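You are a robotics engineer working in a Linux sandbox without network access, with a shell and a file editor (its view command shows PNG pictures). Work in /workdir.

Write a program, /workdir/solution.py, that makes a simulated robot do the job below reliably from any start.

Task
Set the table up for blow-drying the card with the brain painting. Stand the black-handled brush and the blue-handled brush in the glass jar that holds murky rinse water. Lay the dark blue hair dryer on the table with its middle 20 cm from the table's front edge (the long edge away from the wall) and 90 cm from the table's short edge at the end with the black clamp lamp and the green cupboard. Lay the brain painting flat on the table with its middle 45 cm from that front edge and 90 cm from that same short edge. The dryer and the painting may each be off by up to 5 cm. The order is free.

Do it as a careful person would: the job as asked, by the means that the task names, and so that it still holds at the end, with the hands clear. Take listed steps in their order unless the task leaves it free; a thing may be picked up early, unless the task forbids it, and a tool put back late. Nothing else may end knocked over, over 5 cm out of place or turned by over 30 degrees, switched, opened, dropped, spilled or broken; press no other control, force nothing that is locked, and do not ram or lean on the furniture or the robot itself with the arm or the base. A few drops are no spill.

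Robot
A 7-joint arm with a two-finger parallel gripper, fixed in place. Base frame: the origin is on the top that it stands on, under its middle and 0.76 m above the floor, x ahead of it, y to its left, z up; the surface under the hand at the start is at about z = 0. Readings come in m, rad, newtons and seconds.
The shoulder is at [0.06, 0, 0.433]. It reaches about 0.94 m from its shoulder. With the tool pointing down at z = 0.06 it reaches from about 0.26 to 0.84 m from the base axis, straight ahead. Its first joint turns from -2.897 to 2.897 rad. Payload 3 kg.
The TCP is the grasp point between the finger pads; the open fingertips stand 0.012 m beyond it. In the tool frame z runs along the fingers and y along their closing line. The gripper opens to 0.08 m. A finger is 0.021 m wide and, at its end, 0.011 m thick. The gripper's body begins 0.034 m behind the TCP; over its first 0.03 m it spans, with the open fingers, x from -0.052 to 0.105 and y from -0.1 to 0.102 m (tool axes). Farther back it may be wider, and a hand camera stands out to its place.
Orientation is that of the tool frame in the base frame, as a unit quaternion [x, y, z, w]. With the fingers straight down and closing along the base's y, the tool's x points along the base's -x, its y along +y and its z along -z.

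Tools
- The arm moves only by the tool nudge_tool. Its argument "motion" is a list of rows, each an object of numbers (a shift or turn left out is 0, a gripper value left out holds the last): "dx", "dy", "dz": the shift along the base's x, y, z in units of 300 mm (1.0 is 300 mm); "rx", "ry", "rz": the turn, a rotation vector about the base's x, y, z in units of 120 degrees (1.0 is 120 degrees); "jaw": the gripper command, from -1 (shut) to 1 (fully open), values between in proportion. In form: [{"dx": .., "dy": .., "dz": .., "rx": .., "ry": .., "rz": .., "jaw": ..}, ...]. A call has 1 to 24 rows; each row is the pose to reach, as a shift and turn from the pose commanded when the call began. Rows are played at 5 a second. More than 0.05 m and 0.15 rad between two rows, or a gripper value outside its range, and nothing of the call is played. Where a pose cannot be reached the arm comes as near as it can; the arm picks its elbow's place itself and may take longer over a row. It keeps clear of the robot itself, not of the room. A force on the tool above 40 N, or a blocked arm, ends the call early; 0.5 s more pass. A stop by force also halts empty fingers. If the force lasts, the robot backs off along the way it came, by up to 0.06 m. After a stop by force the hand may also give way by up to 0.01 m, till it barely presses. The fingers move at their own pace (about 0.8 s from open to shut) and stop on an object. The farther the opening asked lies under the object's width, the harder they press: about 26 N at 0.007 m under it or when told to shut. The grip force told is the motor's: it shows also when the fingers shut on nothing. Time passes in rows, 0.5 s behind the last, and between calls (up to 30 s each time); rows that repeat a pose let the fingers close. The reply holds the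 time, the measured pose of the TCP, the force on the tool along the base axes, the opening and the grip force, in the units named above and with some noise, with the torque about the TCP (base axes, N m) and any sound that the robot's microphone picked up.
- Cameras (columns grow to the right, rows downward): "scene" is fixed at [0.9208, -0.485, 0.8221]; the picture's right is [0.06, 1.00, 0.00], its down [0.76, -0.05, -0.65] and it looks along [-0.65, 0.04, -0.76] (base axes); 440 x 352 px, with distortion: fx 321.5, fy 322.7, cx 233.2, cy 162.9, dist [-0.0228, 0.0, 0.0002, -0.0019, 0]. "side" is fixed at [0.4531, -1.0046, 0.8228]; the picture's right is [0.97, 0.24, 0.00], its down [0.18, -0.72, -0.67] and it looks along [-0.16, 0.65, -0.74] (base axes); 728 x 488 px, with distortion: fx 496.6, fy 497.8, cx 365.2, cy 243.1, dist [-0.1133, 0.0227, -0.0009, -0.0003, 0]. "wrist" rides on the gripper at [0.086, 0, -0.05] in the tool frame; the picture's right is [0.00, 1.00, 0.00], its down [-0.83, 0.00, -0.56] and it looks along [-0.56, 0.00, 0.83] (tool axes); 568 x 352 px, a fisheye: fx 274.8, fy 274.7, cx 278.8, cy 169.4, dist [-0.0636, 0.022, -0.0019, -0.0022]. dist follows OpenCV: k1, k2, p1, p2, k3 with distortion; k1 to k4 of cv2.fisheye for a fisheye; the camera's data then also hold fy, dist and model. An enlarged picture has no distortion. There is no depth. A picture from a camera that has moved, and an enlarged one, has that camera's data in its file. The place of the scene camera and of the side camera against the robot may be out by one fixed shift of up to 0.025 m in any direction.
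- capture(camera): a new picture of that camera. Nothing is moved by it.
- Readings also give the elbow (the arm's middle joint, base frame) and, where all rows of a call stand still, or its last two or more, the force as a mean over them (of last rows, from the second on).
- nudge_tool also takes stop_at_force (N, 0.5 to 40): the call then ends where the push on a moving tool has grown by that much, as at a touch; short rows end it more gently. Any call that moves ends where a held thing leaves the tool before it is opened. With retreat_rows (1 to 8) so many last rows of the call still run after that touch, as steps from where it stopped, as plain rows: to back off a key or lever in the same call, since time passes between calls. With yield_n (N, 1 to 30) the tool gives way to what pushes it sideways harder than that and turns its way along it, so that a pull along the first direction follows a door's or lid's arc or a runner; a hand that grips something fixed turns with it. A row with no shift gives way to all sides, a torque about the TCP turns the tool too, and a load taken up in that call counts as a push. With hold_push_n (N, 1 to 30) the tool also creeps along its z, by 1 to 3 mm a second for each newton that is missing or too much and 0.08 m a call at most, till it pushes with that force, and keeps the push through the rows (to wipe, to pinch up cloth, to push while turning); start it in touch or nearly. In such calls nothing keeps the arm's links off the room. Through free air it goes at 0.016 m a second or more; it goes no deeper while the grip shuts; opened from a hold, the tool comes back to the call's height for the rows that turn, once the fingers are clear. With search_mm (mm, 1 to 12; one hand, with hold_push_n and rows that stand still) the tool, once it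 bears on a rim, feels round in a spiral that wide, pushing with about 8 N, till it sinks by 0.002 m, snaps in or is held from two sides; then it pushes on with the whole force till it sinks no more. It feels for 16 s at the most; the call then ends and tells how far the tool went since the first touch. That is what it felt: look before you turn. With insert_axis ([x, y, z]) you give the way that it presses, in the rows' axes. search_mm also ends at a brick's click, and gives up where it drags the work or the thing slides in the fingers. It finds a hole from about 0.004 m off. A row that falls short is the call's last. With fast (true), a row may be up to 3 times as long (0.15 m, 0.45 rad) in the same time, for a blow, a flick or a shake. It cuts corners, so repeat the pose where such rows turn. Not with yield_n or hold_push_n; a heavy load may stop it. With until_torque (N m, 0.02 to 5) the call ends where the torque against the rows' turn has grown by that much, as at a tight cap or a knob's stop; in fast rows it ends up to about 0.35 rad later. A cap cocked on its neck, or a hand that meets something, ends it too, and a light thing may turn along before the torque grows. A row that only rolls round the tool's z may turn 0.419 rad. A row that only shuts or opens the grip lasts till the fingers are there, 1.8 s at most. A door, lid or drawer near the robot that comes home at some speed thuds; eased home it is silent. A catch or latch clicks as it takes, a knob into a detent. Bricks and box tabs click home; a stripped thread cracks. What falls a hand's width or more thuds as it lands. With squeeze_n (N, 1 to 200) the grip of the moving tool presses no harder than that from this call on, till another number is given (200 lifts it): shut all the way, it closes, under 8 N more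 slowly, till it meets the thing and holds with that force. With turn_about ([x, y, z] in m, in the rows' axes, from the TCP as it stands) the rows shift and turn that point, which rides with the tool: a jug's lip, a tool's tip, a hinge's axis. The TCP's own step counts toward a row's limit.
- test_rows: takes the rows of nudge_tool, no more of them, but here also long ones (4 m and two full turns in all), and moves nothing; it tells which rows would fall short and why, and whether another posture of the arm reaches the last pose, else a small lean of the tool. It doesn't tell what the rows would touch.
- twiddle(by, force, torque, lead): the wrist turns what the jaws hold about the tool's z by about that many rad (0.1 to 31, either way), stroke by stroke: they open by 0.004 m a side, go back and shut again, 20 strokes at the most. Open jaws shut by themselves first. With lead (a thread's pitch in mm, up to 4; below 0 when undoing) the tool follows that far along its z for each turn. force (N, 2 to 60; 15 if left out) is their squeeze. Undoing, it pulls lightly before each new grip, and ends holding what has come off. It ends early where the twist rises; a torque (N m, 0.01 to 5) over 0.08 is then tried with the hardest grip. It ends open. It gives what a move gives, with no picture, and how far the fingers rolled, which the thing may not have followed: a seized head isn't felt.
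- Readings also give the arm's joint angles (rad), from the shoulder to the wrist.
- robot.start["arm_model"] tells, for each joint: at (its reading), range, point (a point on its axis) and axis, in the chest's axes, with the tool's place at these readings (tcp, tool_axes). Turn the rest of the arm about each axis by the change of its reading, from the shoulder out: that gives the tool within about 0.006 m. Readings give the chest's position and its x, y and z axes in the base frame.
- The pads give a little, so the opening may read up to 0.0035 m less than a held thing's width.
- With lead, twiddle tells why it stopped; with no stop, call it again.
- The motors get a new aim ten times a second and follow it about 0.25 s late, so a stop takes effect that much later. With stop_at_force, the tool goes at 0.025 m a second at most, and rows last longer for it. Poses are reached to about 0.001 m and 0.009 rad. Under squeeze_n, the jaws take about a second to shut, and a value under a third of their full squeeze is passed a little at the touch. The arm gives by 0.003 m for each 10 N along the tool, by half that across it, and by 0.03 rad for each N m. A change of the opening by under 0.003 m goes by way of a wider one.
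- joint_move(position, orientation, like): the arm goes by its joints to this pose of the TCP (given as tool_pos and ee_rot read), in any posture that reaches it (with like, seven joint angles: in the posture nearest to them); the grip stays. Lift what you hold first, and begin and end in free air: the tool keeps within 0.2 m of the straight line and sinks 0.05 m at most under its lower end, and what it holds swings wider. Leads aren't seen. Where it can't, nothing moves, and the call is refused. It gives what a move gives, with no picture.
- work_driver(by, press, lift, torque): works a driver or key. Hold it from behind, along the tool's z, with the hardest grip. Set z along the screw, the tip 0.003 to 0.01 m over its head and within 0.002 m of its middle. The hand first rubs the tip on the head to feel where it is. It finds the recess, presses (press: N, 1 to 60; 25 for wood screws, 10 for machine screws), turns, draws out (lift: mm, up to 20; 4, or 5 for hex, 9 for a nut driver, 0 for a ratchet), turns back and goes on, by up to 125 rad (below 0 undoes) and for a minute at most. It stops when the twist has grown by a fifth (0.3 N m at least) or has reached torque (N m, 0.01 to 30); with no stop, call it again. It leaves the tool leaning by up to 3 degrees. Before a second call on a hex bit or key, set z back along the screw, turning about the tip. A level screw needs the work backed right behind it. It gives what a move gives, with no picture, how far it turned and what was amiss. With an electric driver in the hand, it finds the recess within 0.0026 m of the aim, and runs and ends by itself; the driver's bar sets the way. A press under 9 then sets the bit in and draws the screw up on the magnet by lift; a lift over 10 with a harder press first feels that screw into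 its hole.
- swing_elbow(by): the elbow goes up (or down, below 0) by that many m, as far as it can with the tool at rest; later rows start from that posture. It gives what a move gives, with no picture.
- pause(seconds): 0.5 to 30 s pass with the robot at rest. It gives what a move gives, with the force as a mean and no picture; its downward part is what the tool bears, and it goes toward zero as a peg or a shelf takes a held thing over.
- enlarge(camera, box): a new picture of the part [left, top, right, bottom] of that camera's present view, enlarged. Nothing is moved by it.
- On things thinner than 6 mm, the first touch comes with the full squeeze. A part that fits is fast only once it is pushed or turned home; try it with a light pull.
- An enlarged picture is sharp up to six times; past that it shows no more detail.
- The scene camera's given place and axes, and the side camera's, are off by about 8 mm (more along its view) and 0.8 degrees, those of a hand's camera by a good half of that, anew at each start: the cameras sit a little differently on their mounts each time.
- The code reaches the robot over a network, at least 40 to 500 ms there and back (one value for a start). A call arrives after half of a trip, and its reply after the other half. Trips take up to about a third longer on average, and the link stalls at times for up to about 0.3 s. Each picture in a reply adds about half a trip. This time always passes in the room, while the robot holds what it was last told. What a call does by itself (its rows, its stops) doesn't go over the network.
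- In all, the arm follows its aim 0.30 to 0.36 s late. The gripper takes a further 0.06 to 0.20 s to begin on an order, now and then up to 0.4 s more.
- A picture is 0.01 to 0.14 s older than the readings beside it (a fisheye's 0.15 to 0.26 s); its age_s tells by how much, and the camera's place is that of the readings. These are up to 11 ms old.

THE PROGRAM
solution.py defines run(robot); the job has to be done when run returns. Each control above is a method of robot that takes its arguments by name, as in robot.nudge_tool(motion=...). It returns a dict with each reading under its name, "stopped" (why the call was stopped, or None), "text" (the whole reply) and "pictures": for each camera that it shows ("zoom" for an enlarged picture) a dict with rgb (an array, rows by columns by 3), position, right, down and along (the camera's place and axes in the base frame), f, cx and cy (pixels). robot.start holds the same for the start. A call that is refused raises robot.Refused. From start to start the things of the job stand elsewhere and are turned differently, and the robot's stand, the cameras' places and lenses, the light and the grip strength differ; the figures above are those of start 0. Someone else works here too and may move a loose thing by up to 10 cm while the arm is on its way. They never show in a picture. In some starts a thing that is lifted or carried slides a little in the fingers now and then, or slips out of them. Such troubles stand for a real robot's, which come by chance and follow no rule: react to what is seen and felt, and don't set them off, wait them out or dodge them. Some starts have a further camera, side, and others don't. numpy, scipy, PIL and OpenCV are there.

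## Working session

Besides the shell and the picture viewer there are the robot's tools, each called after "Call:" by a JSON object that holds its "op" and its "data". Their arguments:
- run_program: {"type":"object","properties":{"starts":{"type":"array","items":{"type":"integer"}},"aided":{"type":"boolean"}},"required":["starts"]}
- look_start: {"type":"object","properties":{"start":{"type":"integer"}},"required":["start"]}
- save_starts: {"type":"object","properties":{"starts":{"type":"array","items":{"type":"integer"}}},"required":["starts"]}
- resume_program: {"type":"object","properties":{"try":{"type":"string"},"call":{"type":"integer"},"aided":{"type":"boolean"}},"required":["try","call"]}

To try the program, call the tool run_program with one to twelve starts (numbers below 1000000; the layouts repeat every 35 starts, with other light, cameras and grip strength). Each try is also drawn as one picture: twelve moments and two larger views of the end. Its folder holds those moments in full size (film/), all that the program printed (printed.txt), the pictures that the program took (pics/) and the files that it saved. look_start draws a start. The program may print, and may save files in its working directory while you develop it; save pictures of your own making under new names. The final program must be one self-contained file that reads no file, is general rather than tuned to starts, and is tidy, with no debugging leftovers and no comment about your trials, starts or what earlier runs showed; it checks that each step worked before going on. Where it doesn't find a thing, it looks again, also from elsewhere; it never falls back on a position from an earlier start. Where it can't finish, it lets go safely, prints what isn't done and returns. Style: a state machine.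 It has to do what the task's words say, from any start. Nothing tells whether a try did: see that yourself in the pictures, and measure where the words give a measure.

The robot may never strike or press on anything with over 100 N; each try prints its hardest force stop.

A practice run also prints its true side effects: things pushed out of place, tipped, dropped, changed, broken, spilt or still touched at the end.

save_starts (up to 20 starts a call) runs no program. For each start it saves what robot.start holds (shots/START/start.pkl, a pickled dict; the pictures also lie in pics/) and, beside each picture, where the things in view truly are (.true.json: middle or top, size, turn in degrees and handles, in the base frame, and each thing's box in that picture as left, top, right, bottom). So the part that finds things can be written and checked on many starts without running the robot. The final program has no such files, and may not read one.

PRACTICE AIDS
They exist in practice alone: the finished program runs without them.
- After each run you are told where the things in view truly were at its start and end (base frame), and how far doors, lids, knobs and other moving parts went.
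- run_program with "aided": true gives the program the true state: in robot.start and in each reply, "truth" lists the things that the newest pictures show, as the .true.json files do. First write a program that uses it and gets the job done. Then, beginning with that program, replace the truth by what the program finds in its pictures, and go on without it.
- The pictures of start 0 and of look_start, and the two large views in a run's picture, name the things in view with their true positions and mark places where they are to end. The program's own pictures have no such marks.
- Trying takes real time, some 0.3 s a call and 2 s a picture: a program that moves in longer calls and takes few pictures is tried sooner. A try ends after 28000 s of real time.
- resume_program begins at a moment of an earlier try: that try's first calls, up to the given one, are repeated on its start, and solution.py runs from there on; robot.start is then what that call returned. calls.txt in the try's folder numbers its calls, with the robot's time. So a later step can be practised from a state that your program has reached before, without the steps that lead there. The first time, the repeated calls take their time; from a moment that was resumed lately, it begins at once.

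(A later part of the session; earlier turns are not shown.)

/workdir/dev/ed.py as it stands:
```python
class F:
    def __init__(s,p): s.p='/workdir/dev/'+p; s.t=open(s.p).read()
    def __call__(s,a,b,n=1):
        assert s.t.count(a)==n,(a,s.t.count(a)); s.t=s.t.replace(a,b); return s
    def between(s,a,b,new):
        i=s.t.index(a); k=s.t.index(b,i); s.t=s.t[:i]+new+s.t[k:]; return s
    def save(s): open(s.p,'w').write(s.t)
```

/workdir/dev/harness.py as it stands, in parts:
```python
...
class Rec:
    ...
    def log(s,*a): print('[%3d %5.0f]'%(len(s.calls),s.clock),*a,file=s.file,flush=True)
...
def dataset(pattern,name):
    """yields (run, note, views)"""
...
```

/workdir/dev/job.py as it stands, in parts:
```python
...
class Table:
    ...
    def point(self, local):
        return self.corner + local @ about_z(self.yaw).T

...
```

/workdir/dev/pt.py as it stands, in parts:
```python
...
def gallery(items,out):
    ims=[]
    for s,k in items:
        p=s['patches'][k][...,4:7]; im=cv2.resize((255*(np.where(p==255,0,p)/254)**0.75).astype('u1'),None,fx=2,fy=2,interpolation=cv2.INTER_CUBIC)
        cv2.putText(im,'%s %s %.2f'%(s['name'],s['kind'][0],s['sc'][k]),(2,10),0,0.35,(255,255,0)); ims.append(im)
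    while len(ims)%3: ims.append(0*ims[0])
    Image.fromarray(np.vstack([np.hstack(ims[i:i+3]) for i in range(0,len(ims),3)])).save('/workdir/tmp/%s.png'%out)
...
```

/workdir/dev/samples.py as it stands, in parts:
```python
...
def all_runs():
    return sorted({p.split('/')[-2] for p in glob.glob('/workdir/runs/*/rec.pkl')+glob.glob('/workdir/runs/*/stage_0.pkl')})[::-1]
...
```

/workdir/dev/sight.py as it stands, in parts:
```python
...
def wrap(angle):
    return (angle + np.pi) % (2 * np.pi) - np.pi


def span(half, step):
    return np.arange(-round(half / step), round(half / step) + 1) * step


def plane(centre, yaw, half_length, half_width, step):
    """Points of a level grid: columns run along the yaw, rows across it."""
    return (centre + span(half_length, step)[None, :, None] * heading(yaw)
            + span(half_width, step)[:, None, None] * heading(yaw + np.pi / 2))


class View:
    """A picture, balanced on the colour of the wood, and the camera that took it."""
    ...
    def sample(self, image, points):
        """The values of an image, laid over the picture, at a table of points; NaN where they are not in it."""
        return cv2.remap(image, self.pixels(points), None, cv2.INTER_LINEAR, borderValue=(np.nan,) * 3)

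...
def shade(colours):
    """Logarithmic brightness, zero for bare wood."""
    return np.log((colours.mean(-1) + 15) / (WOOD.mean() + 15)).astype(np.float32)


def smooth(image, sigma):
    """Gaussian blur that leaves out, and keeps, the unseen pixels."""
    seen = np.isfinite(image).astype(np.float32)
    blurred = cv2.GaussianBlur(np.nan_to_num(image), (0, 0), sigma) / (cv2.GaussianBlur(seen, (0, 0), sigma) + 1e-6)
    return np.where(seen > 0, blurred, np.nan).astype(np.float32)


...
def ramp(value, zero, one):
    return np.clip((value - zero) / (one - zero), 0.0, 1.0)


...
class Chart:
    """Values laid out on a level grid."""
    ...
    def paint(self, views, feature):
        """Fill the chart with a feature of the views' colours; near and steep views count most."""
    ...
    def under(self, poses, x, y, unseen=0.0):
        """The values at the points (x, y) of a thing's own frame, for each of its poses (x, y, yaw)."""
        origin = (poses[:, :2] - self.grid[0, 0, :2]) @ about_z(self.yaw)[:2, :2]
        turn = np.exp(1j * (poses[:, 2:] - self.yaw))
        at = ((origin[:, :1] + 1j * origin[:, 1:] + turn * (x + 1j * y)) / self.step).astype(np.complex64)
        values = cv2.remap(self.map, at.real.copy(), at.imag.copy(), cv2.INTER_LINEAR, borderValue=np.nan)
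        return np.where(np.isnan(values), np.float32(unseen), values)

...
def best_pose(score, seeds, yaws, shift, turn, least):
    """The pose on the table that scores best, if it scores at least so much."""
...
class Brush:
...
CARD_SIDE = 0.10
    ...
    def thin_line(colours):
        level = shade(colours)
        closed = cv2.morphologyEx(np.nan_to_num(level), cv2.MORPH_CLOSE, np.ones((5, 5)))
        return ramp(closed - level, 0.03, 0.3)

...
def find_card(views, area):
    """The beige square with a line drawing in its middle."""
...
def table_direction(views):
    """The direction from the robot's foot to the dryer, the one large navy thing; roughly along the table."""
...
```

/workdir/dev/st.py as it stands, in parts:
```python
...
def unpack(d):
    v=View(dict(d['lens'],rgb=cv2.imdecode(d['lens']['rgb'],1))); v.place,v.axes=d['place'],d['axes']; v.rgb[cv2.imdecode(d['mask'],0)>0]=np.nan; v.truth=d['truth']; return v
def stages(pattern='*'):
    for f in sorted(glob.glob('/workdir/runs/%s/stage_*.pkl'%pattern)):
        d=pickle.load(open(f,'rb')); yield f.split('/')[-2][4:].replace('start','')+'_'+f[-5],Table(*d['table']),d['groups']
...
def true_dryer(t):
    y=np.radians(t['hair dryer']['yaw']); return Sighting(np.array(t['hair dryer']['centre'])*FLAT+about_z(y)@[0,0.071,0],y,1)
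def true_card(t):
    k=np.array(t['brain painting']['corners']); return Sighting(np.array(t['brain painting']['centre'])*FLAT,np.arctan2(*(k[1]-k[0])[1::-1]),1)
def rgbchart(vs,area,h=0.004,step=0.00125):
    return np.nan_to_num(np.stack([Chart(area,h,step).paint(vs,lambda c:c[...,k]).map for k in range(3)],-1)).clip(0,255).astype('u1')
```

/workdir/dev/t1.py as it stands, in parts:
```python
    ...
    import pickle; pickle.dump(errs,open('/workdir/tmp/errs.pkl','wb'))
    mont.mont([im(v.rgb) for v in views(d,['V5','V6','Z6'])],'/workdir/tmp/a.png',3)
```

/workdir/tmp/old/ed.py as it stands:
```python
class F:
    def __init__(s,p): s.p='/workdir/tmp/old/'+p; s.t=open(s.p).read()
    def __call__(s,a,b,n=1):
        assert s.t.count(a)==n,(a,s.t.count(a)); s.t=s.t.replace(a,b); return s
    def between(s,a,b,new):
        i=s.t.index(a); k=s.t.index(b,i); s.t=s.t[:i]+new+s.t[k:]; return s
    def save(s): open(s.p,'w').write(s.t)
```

```bash
cd /workdir/dev; python3 - <<'E'
from ed import F
f=F('sight.py')
f("best = trials[np.argsort(-scores)[:20]]","best = trials[np.argsort(-scores)[:np.clip(len(trials) // 400, 20, 300)]]")
f.save()
E
cat > c1.py <<'E'
from samples import *
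def card_samples(run):
    if glob.glob('/workdir/runs/%s/stage_0.pkl'%run):
        for name,T,G in stages(run):
            for k,g in G.items():
                if k.startswith('close'):
                    vs=[unpack(d) for d in G['wide'+k[-1]]+g]; yield name+k[-1],'survey',vs,(T.point([0.78,0.35,0]),T.yaw,0.52,0.37),true_card(vs[-1].truth)
                elif k.endswith('card'):
                    vs=[unpack(d) for d in g]; tb=true_card(vs[-1].truth); yield name,k[:-5],vs,(tb.place,0.,0.28,0.28),tb
    else:
        for r,n,vs in harness.dataset(run,'find_card'):
            if 'brain painting' in n['truth']: yield r[:3]+'s'+r[9:]+'c%d'%n['call'],{1:'hover',2:'look'}.get(len(vs),'survey'),vs,n['area'],true_card(n['truth'])
if __name__=='__main__':
    os.makedirs('/workdir/tmp/cards',exist_ok=True)
    for run in all_runs()[int(sys.argv[1])::2]:
        out=[]
        for name,kind,vs,area,tb in card_samples(run):
            grid=Chart(area,0.001,0.002).grid; cols=[]
            for v in vs:
                c=v.colours(grid); rays=v.place-grid; m=np.isfinite(c[...,0])
                if not m.any(): continue
                cols.append(dict(png=cv2.imencode('.png',np.nan_to_num(c*0.75).clip(1,255).astype('u1')*m[...,None])[1],place=v.place,f=v.lens['f']))
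            out.append(dict(name=name,kind=kind,area=area,true=np.array([*tb.place[:2],tb.yaw]),views=cols))
        pickle.dump(out,open('/workdir/tmp/cards/%s.pkl'%run,'wb'))
E
(timeout 570 python3 c1.py 0 & timeout 570 python3 c1.py 1; wait); du -sh ../tmp/cards
cat > c2.py <<'E'
from st import *
import sight,time,importlib.util
class Cached:
    def __init__(s,d):
        s.c=cv2.imdecode(d['png'],1).astype('f4'); s.c[s.c[...,0]==0]=np.nan; s.c/=0.75; s.place=d['place']; s.lens={'f':d['f']}
    def colours(s,grid): return s.c
def load(part=0,n=1):
    for f in sorted(glob.glob('/workdir/tmp/cards/*.pkl'))[part::n]:
        for s in pickle.load(open(f,'rb')): s['views']=[Cached(d) for d in s['views']]; yield s
if __name__=='__main__':
    bf=sight.best_fit; log={}
    def best_fit(score,trials,steps):
        r=bf(score,trials,steps); log.update(best=r,score=score,trials=trials,steps=steps); return r
    sight.best_fit=best_fit; out=[]
    for s in load(int(sys.argv[1]),2):
        log.clear(); t=time.time(); find_card(s['views'],s['area']); t=time.time()-t; tp=s['true']
        if not log: out.append(dict(name=s['name'],kind=s['kind'],score=0,true=0,false=0,err=np.zeros(3),t=t)); continue
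        p,sc=log['best']; P=log['trials']; far=np.linalg.norm(P[:,:2]-tp[:2],axis=1)>0.09
        fp,fs=bf(log['score'],P[far],log['steps']) if far.any() else (tp,0)
        out.append(dict(name=s['name'],kind=s['kind'],score=sc,true=bf(log['score'],tp[None],log['steps'])[1],false=fs,fp=fp,err=np.append((p-tp)[:2]*1000,np.degrees(wrap(4*(p-tp)[2])/4)),t=t))
    pickle.dump(out,open('/workdir/tmp/c2_%s.pkl'%sys.argv[1],'wb'))
E
cat > c3.py <<'E'
from c2 import *
np.set_printoptions(precision=2,suppress=True,linewidth=200)
A=sum((pickle.load(open('/workdir/tmp/c2_%d.pkl'%i,'rb')) for i in (0,1)),[]); e=np.abs([a['err'] for a in A])
print(len(A),'score',np.percentile([a['score'] for a in A],[0,1,3,10,50]),'false',np.percentile([a['false'] for a in A],[50,90,97,99,100]),'err',*np.percentile(e,[50,95,99],axis=0),'t',np.percentile([a['t'] for a in A],[50,100]))
lo=sorted(A,key=lambda a:a['score']-0.3*(np.abs(a['err']).max()>6))[:14]; hi=sorted(A,key=lambda a:-a['false'])[:7]; ims={}
for s in load():
    for k,a in enumerate(lo+hi):
        if (a['name'],a['kind'])==(s['name'],s['kind']):
            C=[Chart(s['area'],0.001,0.002).paint(s['views'],lambda c:c[...,j]) for j in range(3)]; p=s['true'] if k<len(lo) else a['fp']; x,y=(v.ravel() for v in np.meshgrid(span(0.09,0.001),span(0.09,0.001)))
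            im=np.stack([np.vstack([c.under(p[None],x[i:i+181],y[i:i+181]) for i in range(0,len(x),181)]) for c in C],-1).clip(0,255).astype('u1')
            cv2.putText(im,'%s %s %.2f'%(a['name'],a['kind'][0],a['score'] if k<len(lo) else a['false']),(2,10),0,0.38,(0,255,255)); cv2.putText(im,str(a['err'].round()),(2,175),0,0.38,(0,255,255)); ims[k]=im
Image.fromarray(np.vstack([np.hstack([ims[k] for k in range(i,i+7)]) for i in (0,7,14)])).save('/workdir/tmp/a.png')
E
(python3 c2.py 0 & python3 c2.py 1; wait); python3 c3.py
```

```text
315M	../tmp/cards
454 score [0.25 0.36 0.52 0.74 0.84] false [0.21 0.44 0.57 0.62 0.7 ] err [1.13 1.07 0.75] [4.06 3.66 2.08] [16.15 21.6  12.96] t [0.34 1.05]
```

View /workdir/tmp/a.png

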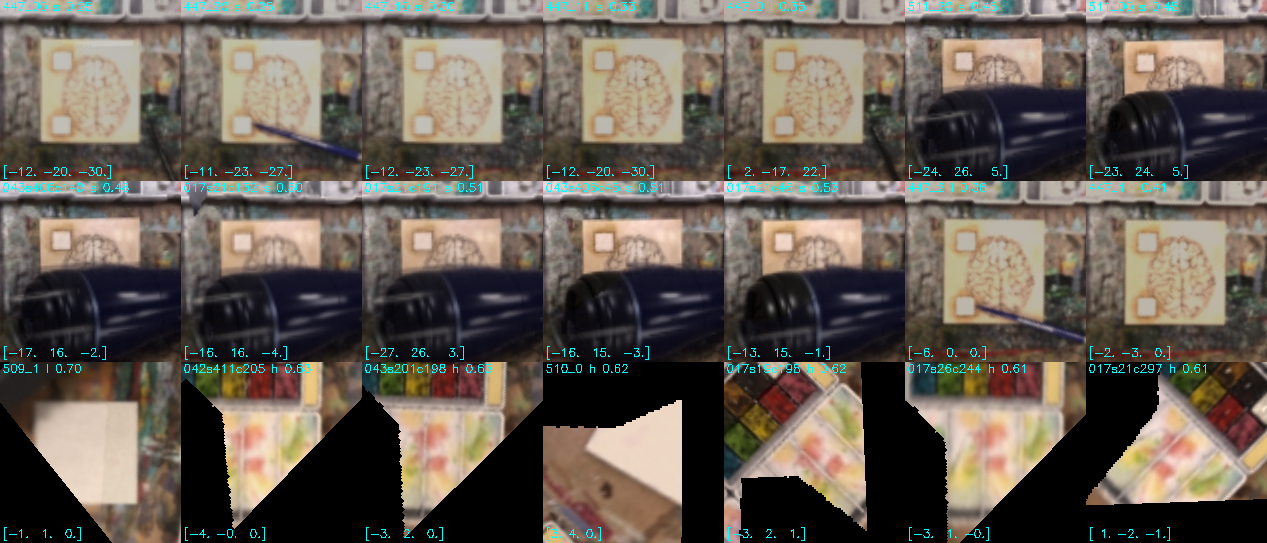

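```bash
cd /workdir/dev; python3 - <<'E'
from ed import F
f=F('sight.py')
f.between('def find_card(views, area):','def table_direction(views):','''def find_card(views, area):
    """The light square with a line drawing in its middle; its beige is a weak cue, as overexposure bleaches it."""
    def light(colours):
        return ramp(cv2.dilate(np.nan_to_num(colours[..., 1]), np.ones((3, 3))), 125, 155) + 0 * colours[..., 0]

    def beige(colours):
        return ramp(colours[..., 0] / (colours[..., 2] + 1), 1.1, 1.25)

    paper, tint = (Chart(area, 0.001, 0.002).paint(views, feature) for feature in (light, beige))
    ink = Chart(area, 0.001, 0.002).paint(views, partial(thin_line, depth=0.15))
    along = np.linspace(-1, 1, 8, endpoint=False)
    square = np.concatenate([(along + 1j) * 1j ** k for k in range(4)])

    def rings(chart, poses, halves, unseen=0.0):
        points = np.outer(halves, square).ravel()
        return chart.under(poses, points.real, points.imag, unseen).mean(1)

    def match(poses):
        inside = rings(paper, poses, CARD_SIDE / 2 - np.array([0.002, 0.008, 0.02, 0.035]))
        outside = rings(paper, poses, CARD_SIDE / 2 + np.array([0.004, 0.01]), unseen=0.5)
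        drawing, hue = (rings(chart, poses, (0.01, 0.02)) for chart in (ink, tint))
        return (inside - outside) * ramp(drawing, 0.0, 0.4) * (0.3 + 0.7 * hue)

    seeds = paper.grid[::2, ::2, :2][smooth(paper.map, 10)[::2, ::2] > 0.3]
    return best_pose(match, seeds, np.radians(np.arange(0, 90, 6)), 0.003, 0.05, least=0.35)


''')
f('''    def thin_line(colours):
        level = shade(colours)
        closed = cv2.morphologyEx(np.nan_to_num(level), cv2.MORPH_CLOSE, np.ones((5, 5)))
        return ramp(closed - level, 0.03, 0.3)

''','')
f('def find_brush(views, area, brush):','''def thin_line(colours, depth=0.3):
    level = shade(colours)
    closed = cv2.morphologyEx(np.nan_to_num(level), cv2.MORPH_CLOSE, np.ones((5, 5)))
    return ramp(closed - level, 0.03, depth)


def find_brush(views, area, brush):''')
f.save()
E
(python3 c2.py 0 & python3 c2.py 1; wait); python3 c3.py
```

```text
Still running in the background as job /tmp/bash_jobs.1000/2cbe63cf9eb2 (pid 4265).
```

View /workdir/tmp/a.png

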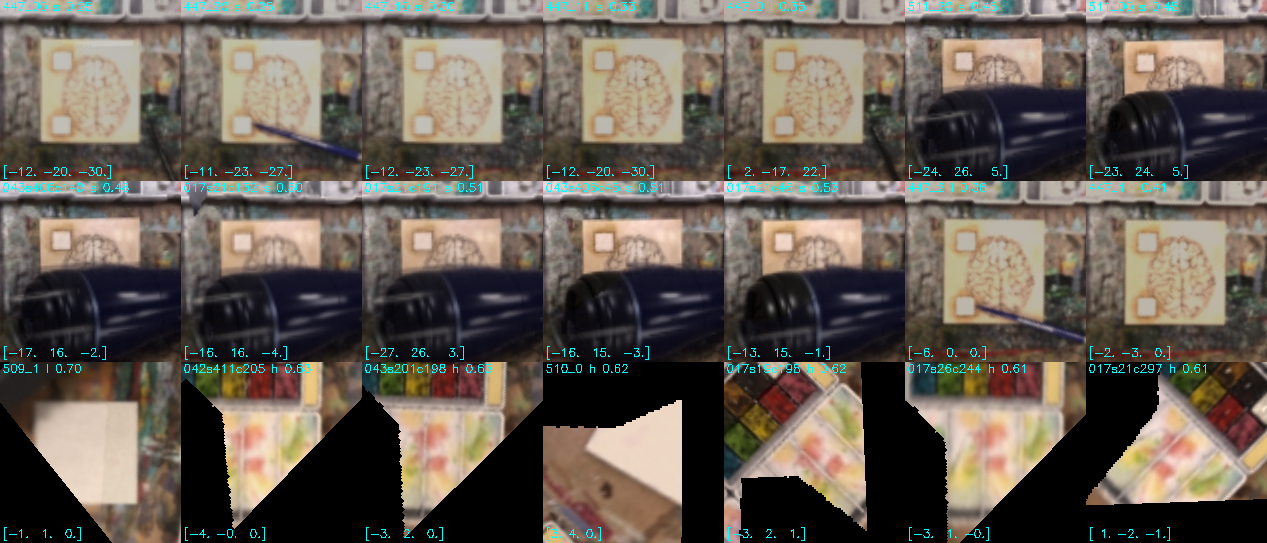

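```bash
cat /tmp/bash_jobs.1000/2cbe63cf9eb2/stdout /tmp/bash_jobs.1000/2cbe63cf9eb2/stderr
```

```text
454 score [0.31 0.34 0.4  0.65 0.73] false [0.27 0.36 0.38 0.42 0.43] err [1.74 2.06 1.19] [4.79 6.24 3.89] [39.19 39.52  6.38] t [2.19 4.08]
```

View /workdir/tmp/a.png

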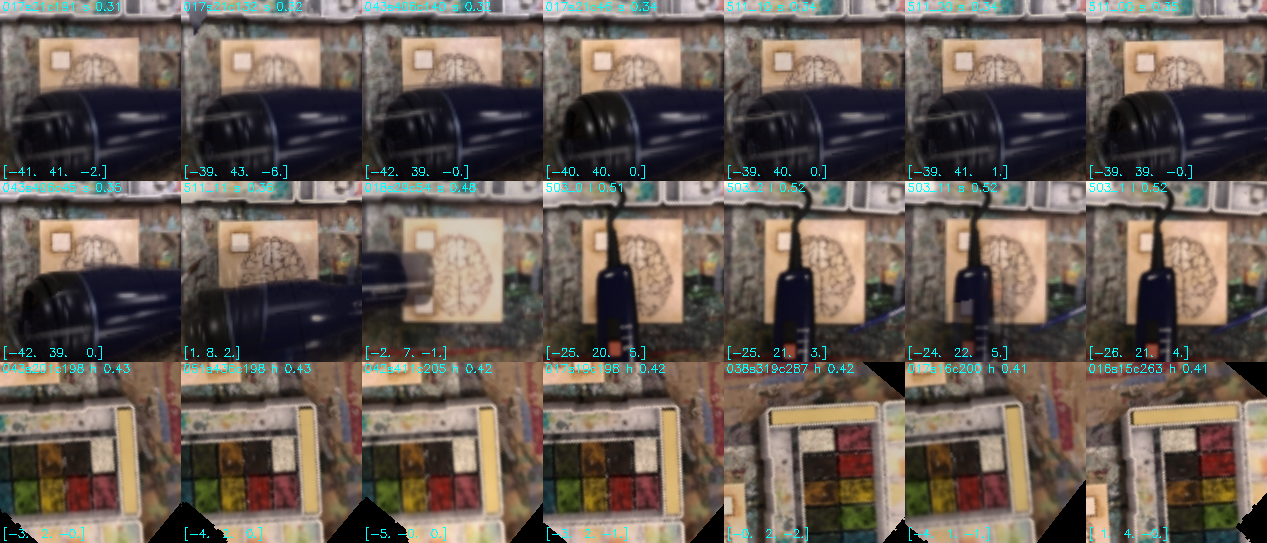

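```bash
cd /workdir/dev; python3 - <<'E'
from ed import F
f=F('sight.py')
f.between('def find_card(views, area):','def table_direction(views):','''def find_card(views, area):
    """The light square with a line drawing in its middle; its beige counts for less, as overexposure bleaches it."""
    def blank(colours):
        red, green, blue = np.moveaxis(cv2.dilate(np.nan_to_num(colours), np.ones((3, 3))) + 1, -1, 0)
        return ramp(green, 125, 155) * ramp(red / blue, 0.95, 1.2) + 0 * colours[..., 0]

    def ink(colours):
        return thin_line(colours, depth=0.15) * blank(colours)

    paper, drawing = (Chart(area, 0.001, 0.002).paint(views, feature) for feature in (blank, ink))
    drawing.map = ramp(smooth(drawing.map, 8), 0.05, 0.25)
    along = np.linspace(-1, 1, 8, endpoint=False)
    square = np.concatenate([(along + 1j) * 1j ** k for k in range(4)])

    def border(poses, half, unseen=0.0):
        return paper.under(poses, half * square.real, half * square.imag, unseen).mean(1)

    def match(poses):
        inside = np.mean([border(poses, half) for half in (0.015, 0.03, 0.042, CARD_SIDE / 2 - 0.002)], 0)
        outside = np.mean([border(poses, CARD_SIDE / 2 + margin, 0.5) for margin in (0.004, 0.01)], 0)
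        return (inside - outside) * drawing.under(poses, 0.0, 0.0)[:, 0]

    seeds = paper.grid[::2, ::2, :2][(smooth(paper.map, 10) * drawing.map)[::2, ::2] > 0.25]
    return best_pose(match, seeds, np.radians(np.arange(0, 90, 6)), 0.003, 0.05, least=0.4)


''')
f.save()
E
(timeout 560 python3 c2.py 0 & timeout 560 python3 c2.py 1; wait); python3 c3.py
```

```text
454 score [0.32 0.42 0.51 0.72 0.79] false [0.04 0.36 0.4  0.41 0.43] err [1.46 1.39 0.79] [4.21 3.91 2.75] [5.99 9.07 3.34] t [0.75 1.64]
```

View /workdir/tmp/a.png

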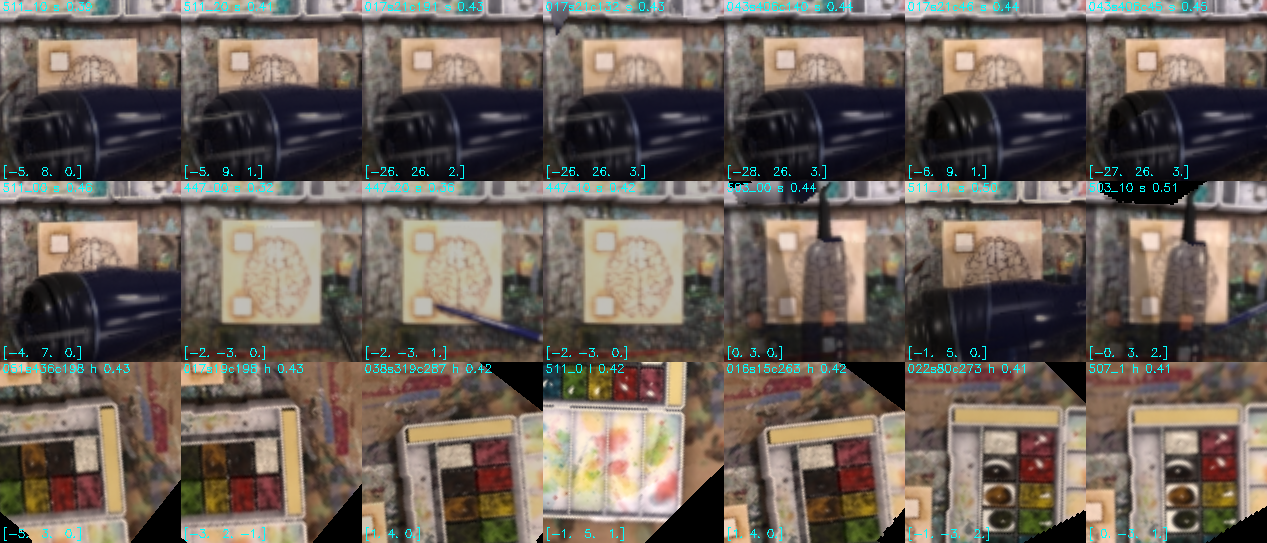

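```bash
cd /workdir/dev; python3 - <<'E'
from ed import F
f=F('sight.py')
f("ramp(red / blue, 0.95, 1.2)","ramp(red / blue, 1.03, 1.18)")
f("thin_line(colours, depth=0.15) * blank(colours)","thin_line(colours[..., 2:], depth=0.15) * blank(colours)")
f("ramp(smooth(drawing.map, 8), 0.05, 0.25)","ramp(smooth(drawing.map, 8), 0.05, 0.2)")
f.save()
E
(timeout 560 python3 c2.py 0 & timeout 560 python3 c2.py 1; wait); python3 c3.py
```

```text
454 score [0.44 0.49 0.63 0.74 0.81] false [0.   0.41 0.44 0.46 0.48] err [1.25 1.25 0.85] [3.99 3.84 2.37] [15.01 16.27  2.91] t [0.71 1.3 ]
```

View /workdir/tmp/a.png

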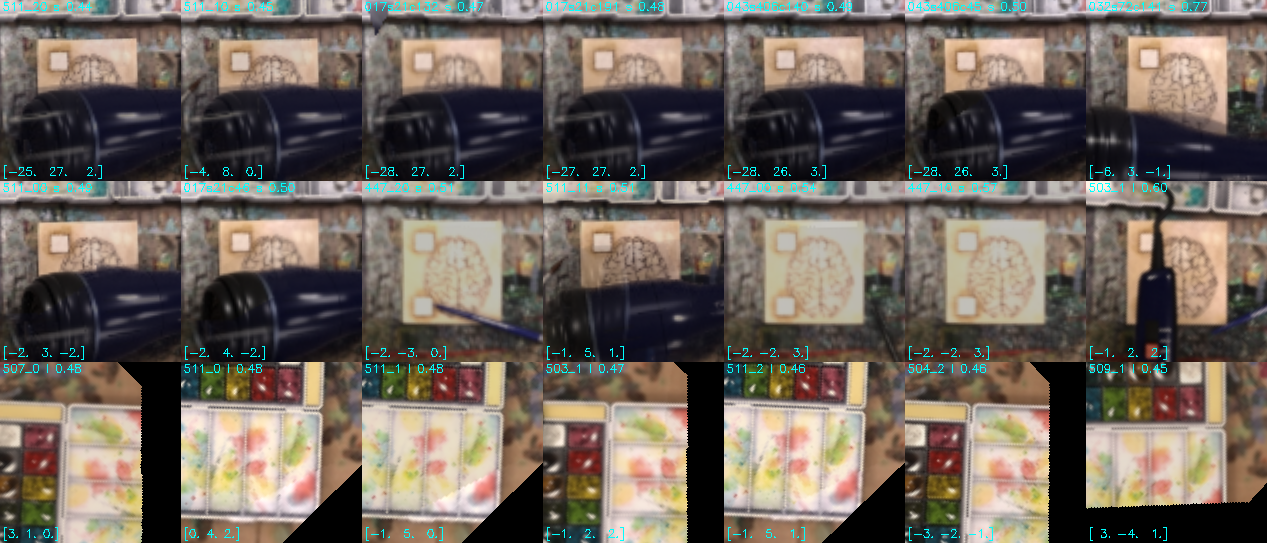

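```bash
cd /workdir/dev; cat > c4.py <<'E'
from samples import *
import sight
fits=[]; bf=sight.best_fit
def best_fit(*a):
    r=bf(*a); fits.append(r); return r
sight.best_fit=best_fit
def over(d,k):
    raw=cv2.imdecode(d['lens']['rgb'],1).astype('f4'); v=View(dict(d['lens'],rgb=(raw*k).clip(0,255).astype('u1'))); v.place,v.axes=d['place'],d['axes']; v.rgb[cv2.imdecode(d['mask'],0)>0]=np.nan; return v,(raw*k)
for name,T,G in stages(sys.argv[1]):
    if name[-1]!='0': continue
    t=G['close0'][-1]['truth']; area=(T.point([0.78,0.35,0]),T.yaw,0.52,0.37); row=[]
    for k in map(float,sys.argv[2:]):
        vs,raw=zip(*[over(d,k) for d in G['wide0']+G['close0']]); o=[]
        for f,p in ((find_card,true_card(t).place),(find_jar,np.array(t['rinse water jar']['centre'])),(find_dryer,true_dryer(t).place)):
            fits.clear(); f(vs,area); b=max(fits,key=lambda r:r[1]) if fits else (np.zeros(3),0); o.append('%.2f%s'%(b[1],'!'*int(np.linalg.norm(b[0][:2]-p[:2])>0.015)))
        row.append('x%.1f red %3d: '%(k,np.median(raw[6][...,0]))+' '.join(o))
    print(name,' | '.join(row),flush=True)
E
(python3 c4.py '059*' 1 1.15 1.3 > ../tmp/a.txt; python3 c4.py '060_start51*' 1 1.3 >> ../tmp/a.txt) & python3 c4.py '060_start50*' 1 1.3 > ../tmp/b.txt; wait; cat ../tmp/a.txt ../tmp/b.txt
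python3 - <<'E'
import glob,numpy as np
from PIL import Image
r=[]
for d in glob.glob('/workdir/runs/*/pics')+glob.glob('/workdir/shots/*/pics'):
    z=sorted(glob.glob(d+'/*_zoom.png'))
    if len(z)>3: r.append((np.median(np.array(Image.open(z[1]).convert('RGB'))[...,0]),d.split('/')[-2]))
seen={}
for v,n in r: seen[n.split('start')[1]]=v
v=np.array(list(seen.values())); print(len(v),np.percentile(v,[0,5,25,50,75,95,100])); print(sorted(seen.items(),key=lambda x:-x[1])[:8],sorted(seen.items(),key=lambda x:x[1])[:5])
E
```

```text
447_0 x1.0 red 173: 0.53 0.79 0.61 | x1.1 red 198: 0.00! 0.79 0.61 | x1.3 red 224: 0.00! 0.79 0.61
454_0 x1.0 red 145: 0.79 0.88 0.62 | x1.1 red 166: 0.65 0.88 0.62 | x1.3 red 188: 0.36! 0.88 0.62
510_0 x1.0 red 136: 0.79 0.78 0.70 | x1.3 red 176: 0.59 0.78 0.70
511_0 x1.0 red 143: 0.49 0.79 0.53 | x1.3 red 185: 0.43 0.79 0.52
500_0 x1.0 red 124: 0.81 0.82 0.68 | x1.3 red 161: 0.61 0.82 0.68
501_0 x1.0 red 124: 0.79 0.79 0.62 | x1.3 red 161: 0.37 0.79 0.62
502_0 x1.0 red 131: 0.80 0.83 0.70 | x1.3 red 170: 0.44 0.83 0.70
503_0 x1.0 red 117: 0.63 0.89 0.51 | x1.3 red 152: 0.32 0.89 0.51
504_0 x1.0 red 121: 0.81 0.75 0.64 | x1.3 red 157: 0.47 0.75 0.64
505_0 x1.0 red 115: 0.81 0.83 0.69 | x1.3 red 149: 0.68 0.83 0.69
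506_0 x1.0 red 155: 0.82 0.84 0.58 | x1.3 red 201: 0.41 0.84 0.58
507_0 x1.0 red 148: 0.78 0.88 0.56 | x1.3 red 192: 0.50 0.88 0.56
508_0 x1.0 red 122: 0.82 0.80 0.64 | x1.3 red 158: 0.66 0.80 0.64
509_0 x1.0 red 148: 0.83 0.72 0.54 | x1.3 red 192: 0.42! 0.72 0.54
24 [105.   115.15 121.75 125.   143.5  154.85 173.  ]
[('447', np.float64(173.0)), ('506', np.float64(155.0)), ('455', np.float64(154.0)), ('507', np.float64(148.0)), ('509', np.float64(148.0)), ('454', np.float64(145.0)), ('511', np.float64(143.0)), ('445', np.float64(138.0))] [('446', np.float64(105.0)), ('505', np.float64(115.0)), ('452', np.float64(116.0)), ('450', np.float64(117.0)), ('503', np.float64(117.0))]
```

```bash
cd /workdir/dev; python3 - <<'E'
from c1 import *
r={}
for run in all_runs():
    for name,kind,vs,area,tb in card_samples(run):
        if kind=='survey' and len(vs)>=10:
            v=vs[8]; raw=v.lens['rgb'].astype('f4'); c=v.sample(raw,plane(tb.place,tb.yaw,0.04,0.04,0.002)); g=np.nanmedian(v.rgb/(raw+1e-3),(0,1))
            r[run.split('start')[1]]=np.r_[255*g,np.nanmean(c>250,(0,1))]; break
A=np.array(list(r.values())); np.set_printoptions(precision=2,suppress=True,linewidth=200); print(len(A)); print(np.percentile(A,[0,3,10,25,50,75,100],axis=0))
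for k in sorted(r,key=lambda k:r[k][1])[:8]: print(k,r[k])
E
cat > c5.py <<'E'
from samples import *
def over(d,k):
    raw=cv2.imdecode(d['lens']['rgb'],1).astype('f4'); v=View(dict(d['lens'],rgb=(raw*k).clip(0,255).astype('u1'))); v.place,v.axes=d['place'],d['axes']; v.rgb[cv2.imdecode(d['mask'],0)>0]=np.nan; return v
rows=[]
for name,T,G in stages('*'):
    if name in('447_0','509_0'):
        rows.append(np.hstack([rgbchart([over(d,k) for d in G['wide0']+G['close0']],(T.point([0.65,0.58,0]),T.yaw,0.22,0.1),0.001,0.001) for k in ((1,1.1,1.2) if name[0]=='4' else (1,1.15,1.3))]))
Image.fromarray(np.vstack(rows)).save('../tmp/a.png')
E
python3 c5.py
```

```text
64
[[199.22 195.36 181.05   0.     0.     0.  ]
 [215.32 209.14 192.6    0.     0.     0.  ]
 [230.32 220.83 210.52   0.     0.     0.  ]
 [239.66 232.93 220.79   0.     0.     0.  ]
 [252.97 249.74 236.67   0.11   0.     0.  ]
 [282.71 264.04 259.58   0.21   0.01   0.  ]
 [354.16 351.08 335.27   0.72   0.44   0.18]]
29 [203.02 195.36 181.05   0.51   0.28   0.18]
447 [199.22 196.95 192.6    0.72   0.44   0.16]
24 [216.84 210.65 196.79   0.6    0.23   0.12]
511 [224.47 212.5  192.6    0.14   0.02   0.02]
510 [234.37 218.24 203.42   0.32   0.09   0.04]
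201 [232.66 220.23 210.52   0.23   0.01   0.  ]
411 [229.31 220.23 205.74   0.22   0.     0.  ]
509 [227.68 222.25 210.52   0.28   0.     0.  ]
```

View /workdir/tmp/a.png

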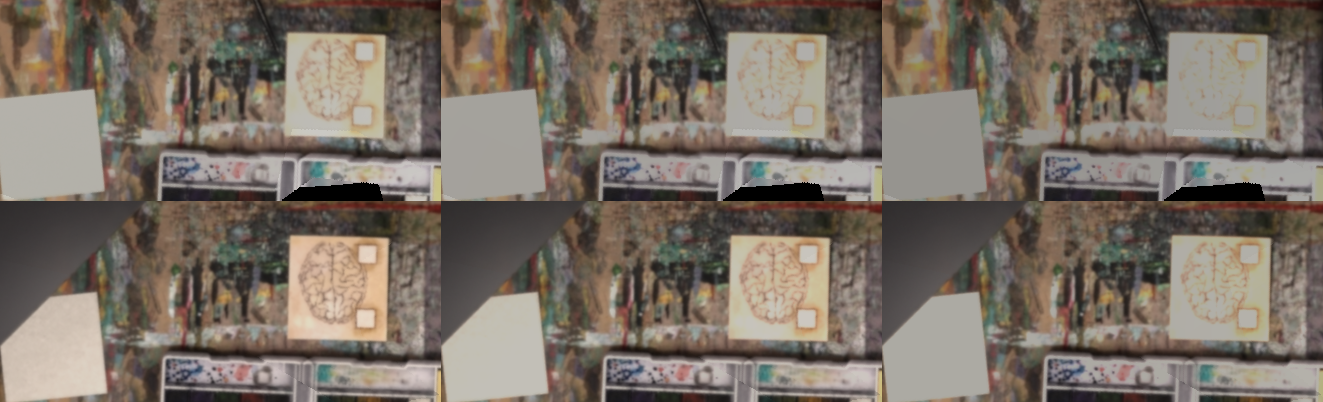

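```bash
cd /workdir/dev; cat > c6.py <<'E'
from samples import *
np.set_printoptions(precision=2,suppress=True,linewidth=200)
def over(d,k):
    raw=cv2.imdecode(d['lens']['rgb'],1).astype('f4'); v=View(dict(d['lens'],rgb=(raw*k).clip(0,255).astype('u1'))); v.place,v.axes=d['place'],d['axes']; v.rgb[cv2.imdecode(d['mask'],0)>0]=np.nan; return v
def light(c): return ramp(cv2.dilate(np.nan_to_num(c[...,1]),np.ones((3,3))),120,150)+0*c[...,0]
for name,T,G in stages('*'):
    if name[-1]!='0': continue
    row=[]
    for k in (1,1.12,1.25):
        vs=[over(d,k) for d in G['wide0']+G['close0']]; o=[]
        for p in (true_card(G['close0'][-1]['truth']).place,T.point([0.49,0.62,0])):
            c=Chart((p,0,0.05,0.05),0.001,0.002).paint(vs,lambda c:thin_line(c[...,2:],0.15)*light(c)); o.append(smooth(c.map,8)[25,25])
        row.append(np.array(o))
    print(name,*row)
E
python3 c6.py
```

```text
447_0 [0.27 0.  ] [0.23 0.  ] [0.11 0.  ]
454_0 [0.34 0.  ] [0.35 0.  ] [0.34 0.  ]
500_0 [0.39 0.01] [0.39 0.01] [0.39 0.01]
501_0 [0.41 0.01] [0.41 0.  ] [0.4 0. ]
502_0 [0.42 0.  ] [0.42 0.  ] [0.42 0.  ]
503_0 [0.2 0. ] [0.2 0. ] [0.2 0. ]
504_0 [0.41 0.01] [0.41 0.01] [0.41 0.  ]
505_0 [0.4  0.01] [0.4  0.01] [0.4  0.01]
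506_0 [0.39 0.01] [0.39 0.  ] [0.38 0.  ]
507_0 [0.35 0.  ] [0.35 0.  ] [0.34 0.  ]
508_0 [0.34 0.  ] [0.34 0.  ] [0.34 0.  ]
509_0 [0.33 0.  ] [0.33 0.  ] [0.32 0.  ]
510_0 [0.38 0.  ] [0.37 0.  ] [0.33 0.  ]
511_0 [0.16 0.  ] [0.16 0.  ] [0.15 0.  ]
```

```bash
cd /workdir; ls -la . dev | head -100; wc -l dev/sight.py dev/job.py
```

```text
.:
total 128
drwxr-xr-x   8 agent agent  4096 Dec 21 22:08 .
drwxr-xr-x  22 root  root   4096 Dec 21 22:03 ..
drwxr-xr-x   3 agent agent  4096 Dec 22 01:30 dev
-rw-r--r--   1 agent agent   804 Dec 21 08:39 dump.py
drwxr-xr-x   2 agent agent  4096 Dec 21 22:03 pics
drwxr-xr-x 225 agent agent 12288 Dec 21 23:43 runs
drwxr-xr-x 107 agent agent  4096 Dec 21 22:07 shots
-rw-r--r--   1 agent agent 83011 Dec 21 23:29 solution.py
drwxr-xr-x   3 agent agent  4096 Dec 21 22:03 start0
drwxr-xr-x   6 agent agent  4096 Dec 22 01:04 tmp

dev:
total 540
drwxr-xr-x 3 agent agent  4096 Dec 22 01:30 .
drwxr-xr-x 8 agent agent  4096 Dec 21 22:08 ..
drwxr-xr-x 2 agent agent  4096 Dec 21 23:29 __pycache__
-rw-r--r-- 1 agent agent   824 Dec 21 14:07 b1.py
-rw-r--r-- 1 agent agent  2851 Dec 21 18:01 b10.py
-rw-r--r-- 1 agent agent   680 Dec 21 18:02 b11.py
-rw-r--r-- 1 agent agent  1113 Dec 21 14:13 b2.py
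-rw-r--r-- 1 agent agent  2333 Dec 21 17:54 b9.py
-rw-r--r-- 1 agent agent  2523 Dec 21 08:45 base.py
-rw-r--r-- 1 agent agent   439 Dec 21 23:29 build.py
-rw-r--r-- 1 agent agent  1483 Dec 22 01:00 c1.py
-rw-r--r-- 1 agent agent  1357 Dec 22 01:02 c2.py
-rw-r--r-- 1 agent agent  1334 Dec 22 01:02 c3.py
-rw-r--r-- 1 agent agent  1065 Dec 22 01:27 c4.py
-rw-r--r-- 1 agent agent   564 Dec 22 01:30 c5.py
-rw-r--r-- 1 agent agent   836 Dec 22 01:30 c6.py
-rw-r--r-- 1 agent agent  1332 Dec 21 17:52 c9.py
-rw-r--r-- 1 agent agent   573 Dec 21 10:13 calls.py
-rw-r--r-- 1 agent agent  1473 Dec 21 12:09 chk.py
-rw-r--r-- 1 agent agent  4413 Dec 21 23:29 collect.py
-rw-r--r-- 1 agent agent   788 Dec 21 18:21 d9.py
-rw-r--r-- 1 agent agent   611 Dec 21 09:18 ds.py
-rw-r--r-- 1 agent agent  2131 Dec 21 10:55 e1.py
-rw-r--r-- 1 agent agent   554 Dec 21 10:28 e2.py
-rw-r--r-- 1 agent agent  1172 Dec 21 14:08 e3.py
-rw-r--r-- 1 agent agent   331 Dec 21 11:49 ed.py
-rw-r--r-- 1 agent agent  2390 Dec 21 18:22 f1.py
-rw-r--r-- 1 agent agent  5386 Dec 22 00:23 f2.py
-rw-r--r-- 1 agent agent  4074 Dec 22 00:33 f3.py
-rw-r--r-- 1 agent agent   876 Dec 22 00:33 f4.py
-rw-r--r-- 1 agent agent   924 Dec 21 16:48 g1.py
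-rw-r--r-- 1 agent agent   504 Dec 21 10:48 h1.py
-rw-r--r-- 1 agent agent  1286 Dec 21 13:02 h2.py
-rw-r--r-- 1 agent agent  1159 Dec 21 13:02 h3.py
-rw-r--r-- 1 agent agent  2177 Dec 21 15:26 h4.py
-rw-r--r-- 1 agent agent  1546 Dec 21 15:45 h5.py
-rw-r--r-- 1 agent agent  6967 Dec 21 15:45 harness.py
-rw-r--r-- 1 agent agent  1065 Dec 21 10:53 j1.py
-rw-r--r-- 1 agent agent  1267 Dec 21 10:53 j2.py
-rw-r--r-- 1 agent agent 58069 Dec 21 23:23 job.py
-rw-r--r-- 1 agent agent  1161 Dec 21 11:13 k1.py
-rw-r--r-- 1 agent agent  2432 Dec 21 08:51 kin.py
-rw-r--r-- 1 agent agent  1677 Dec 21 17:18 l1.py
-rw-r--r-- 1 agent agent   824 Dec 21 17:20 l2.py
-rw-r--r-- 1 agent agent   818 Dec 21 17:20 l3.py
-rw-r--r-- 1 agent agent  3037 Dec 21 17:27 l4.py
-rwxr-xr-x 1 agent agent   344 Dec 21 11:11 lg.sh
-rw-r--r-- 1 agent agent   866 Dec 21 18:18 m9.py
-rw-r--r-- 1 agent agent   549 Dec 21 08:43 mont.py
-rw-r--r-- 1 agent agent   663 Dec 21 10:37 o1.py
-rw-r--r-- 1 agent agent  3840 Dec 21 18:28 p1.py
-rw-r--r-- 1 agent agent  1627 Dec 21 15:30 p2.py
-rw-r--r-- 1 agent agent   796 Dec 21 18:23 p3.py
-rw-r--r-- 1 agent agent  6096 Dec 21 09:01 plan.py
-rw-r--r-- 1 agent agent  4271 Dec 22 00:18 pt.py
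-rw-r--r-- 1 agent agent  1169 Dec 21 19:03 q1.py
-rw-r--r-- 1 agent agent   901 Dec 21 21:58 q10.py
-rw-r--r-- 1 agent agent  1114 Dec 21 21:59 q11.py
-rw-r--r-- 1 agent agent  1091 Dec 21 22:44 q12.py
-rw-r--r-- 1 agent agent   316 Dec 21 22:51 q13.py
-rw-r--r-- 1 agent agent   500 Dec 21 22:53 q14.py
-rw-r--r-- 1 agent agent  1196 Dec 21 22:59 q15.py
-rw-r--r-- 1 agent agent   838 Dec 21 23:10 q16.py
-rw-r--r-- 1 agent agent  1537 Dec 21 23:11 q17.py
-rw-r--r-- 1 agent agent   463 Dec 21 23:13 q18.py
-rw-r--r-- 1 agent agent  1004 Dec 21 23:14 q19.py
-rw-r--r-- 1 agent agent  1032 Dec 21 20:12 q2.py
-rw-r--r-- 1 agent agent   539 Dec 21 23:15 q20.py
-rw-r--r-- 1 agent agent   625 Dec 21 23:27 q21.py
-rw-r--r-- 1 agent agent   597 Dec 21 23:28 q22.py
-rw-r--r-- 1 agent agent   719 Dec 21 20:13 q3.py
-rw-r--r-- 1 agent agent  1540 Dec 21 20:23 q4.py
-rw-r--r-- 1 agent agent  1744 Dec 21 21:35 q5.py
-rw-r--r-- 1 agent agent   974 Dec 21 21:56 q6.py
-rw-r--r-- 1 agent agent   690 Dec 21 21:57 q7.py
-rw-r--r-- 1 agent agent   709 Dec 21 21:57 q8.py
-rw-r--r-- 1 agent agent  1832 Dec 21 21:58 q9.py
-rw-r--r-- 1 agent agent   851 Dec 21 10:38 r1.py
-rw-r--r-- 1 agent agent   732 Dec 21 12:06 s1.py
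-rw-r--r-- 1 agent agent  1316 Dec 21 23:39 s2.py
-rw-r--r-- 1 agent agent   552 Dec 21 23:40 s3.py
-rw-r--r-- 1 agent agent   594 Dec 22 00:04 s4.py
-rw-r--r-- 1 agent agent  3427 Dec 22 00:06 s5.py
-rw-r--r-- 1 agent agent  1335 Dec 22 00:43 s6.py
-rw-r--r-- 1 agent agent  1094 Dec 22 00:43 s7.py
  514 dev/sight.py
 1100 dev/job.py
 1614 total
```

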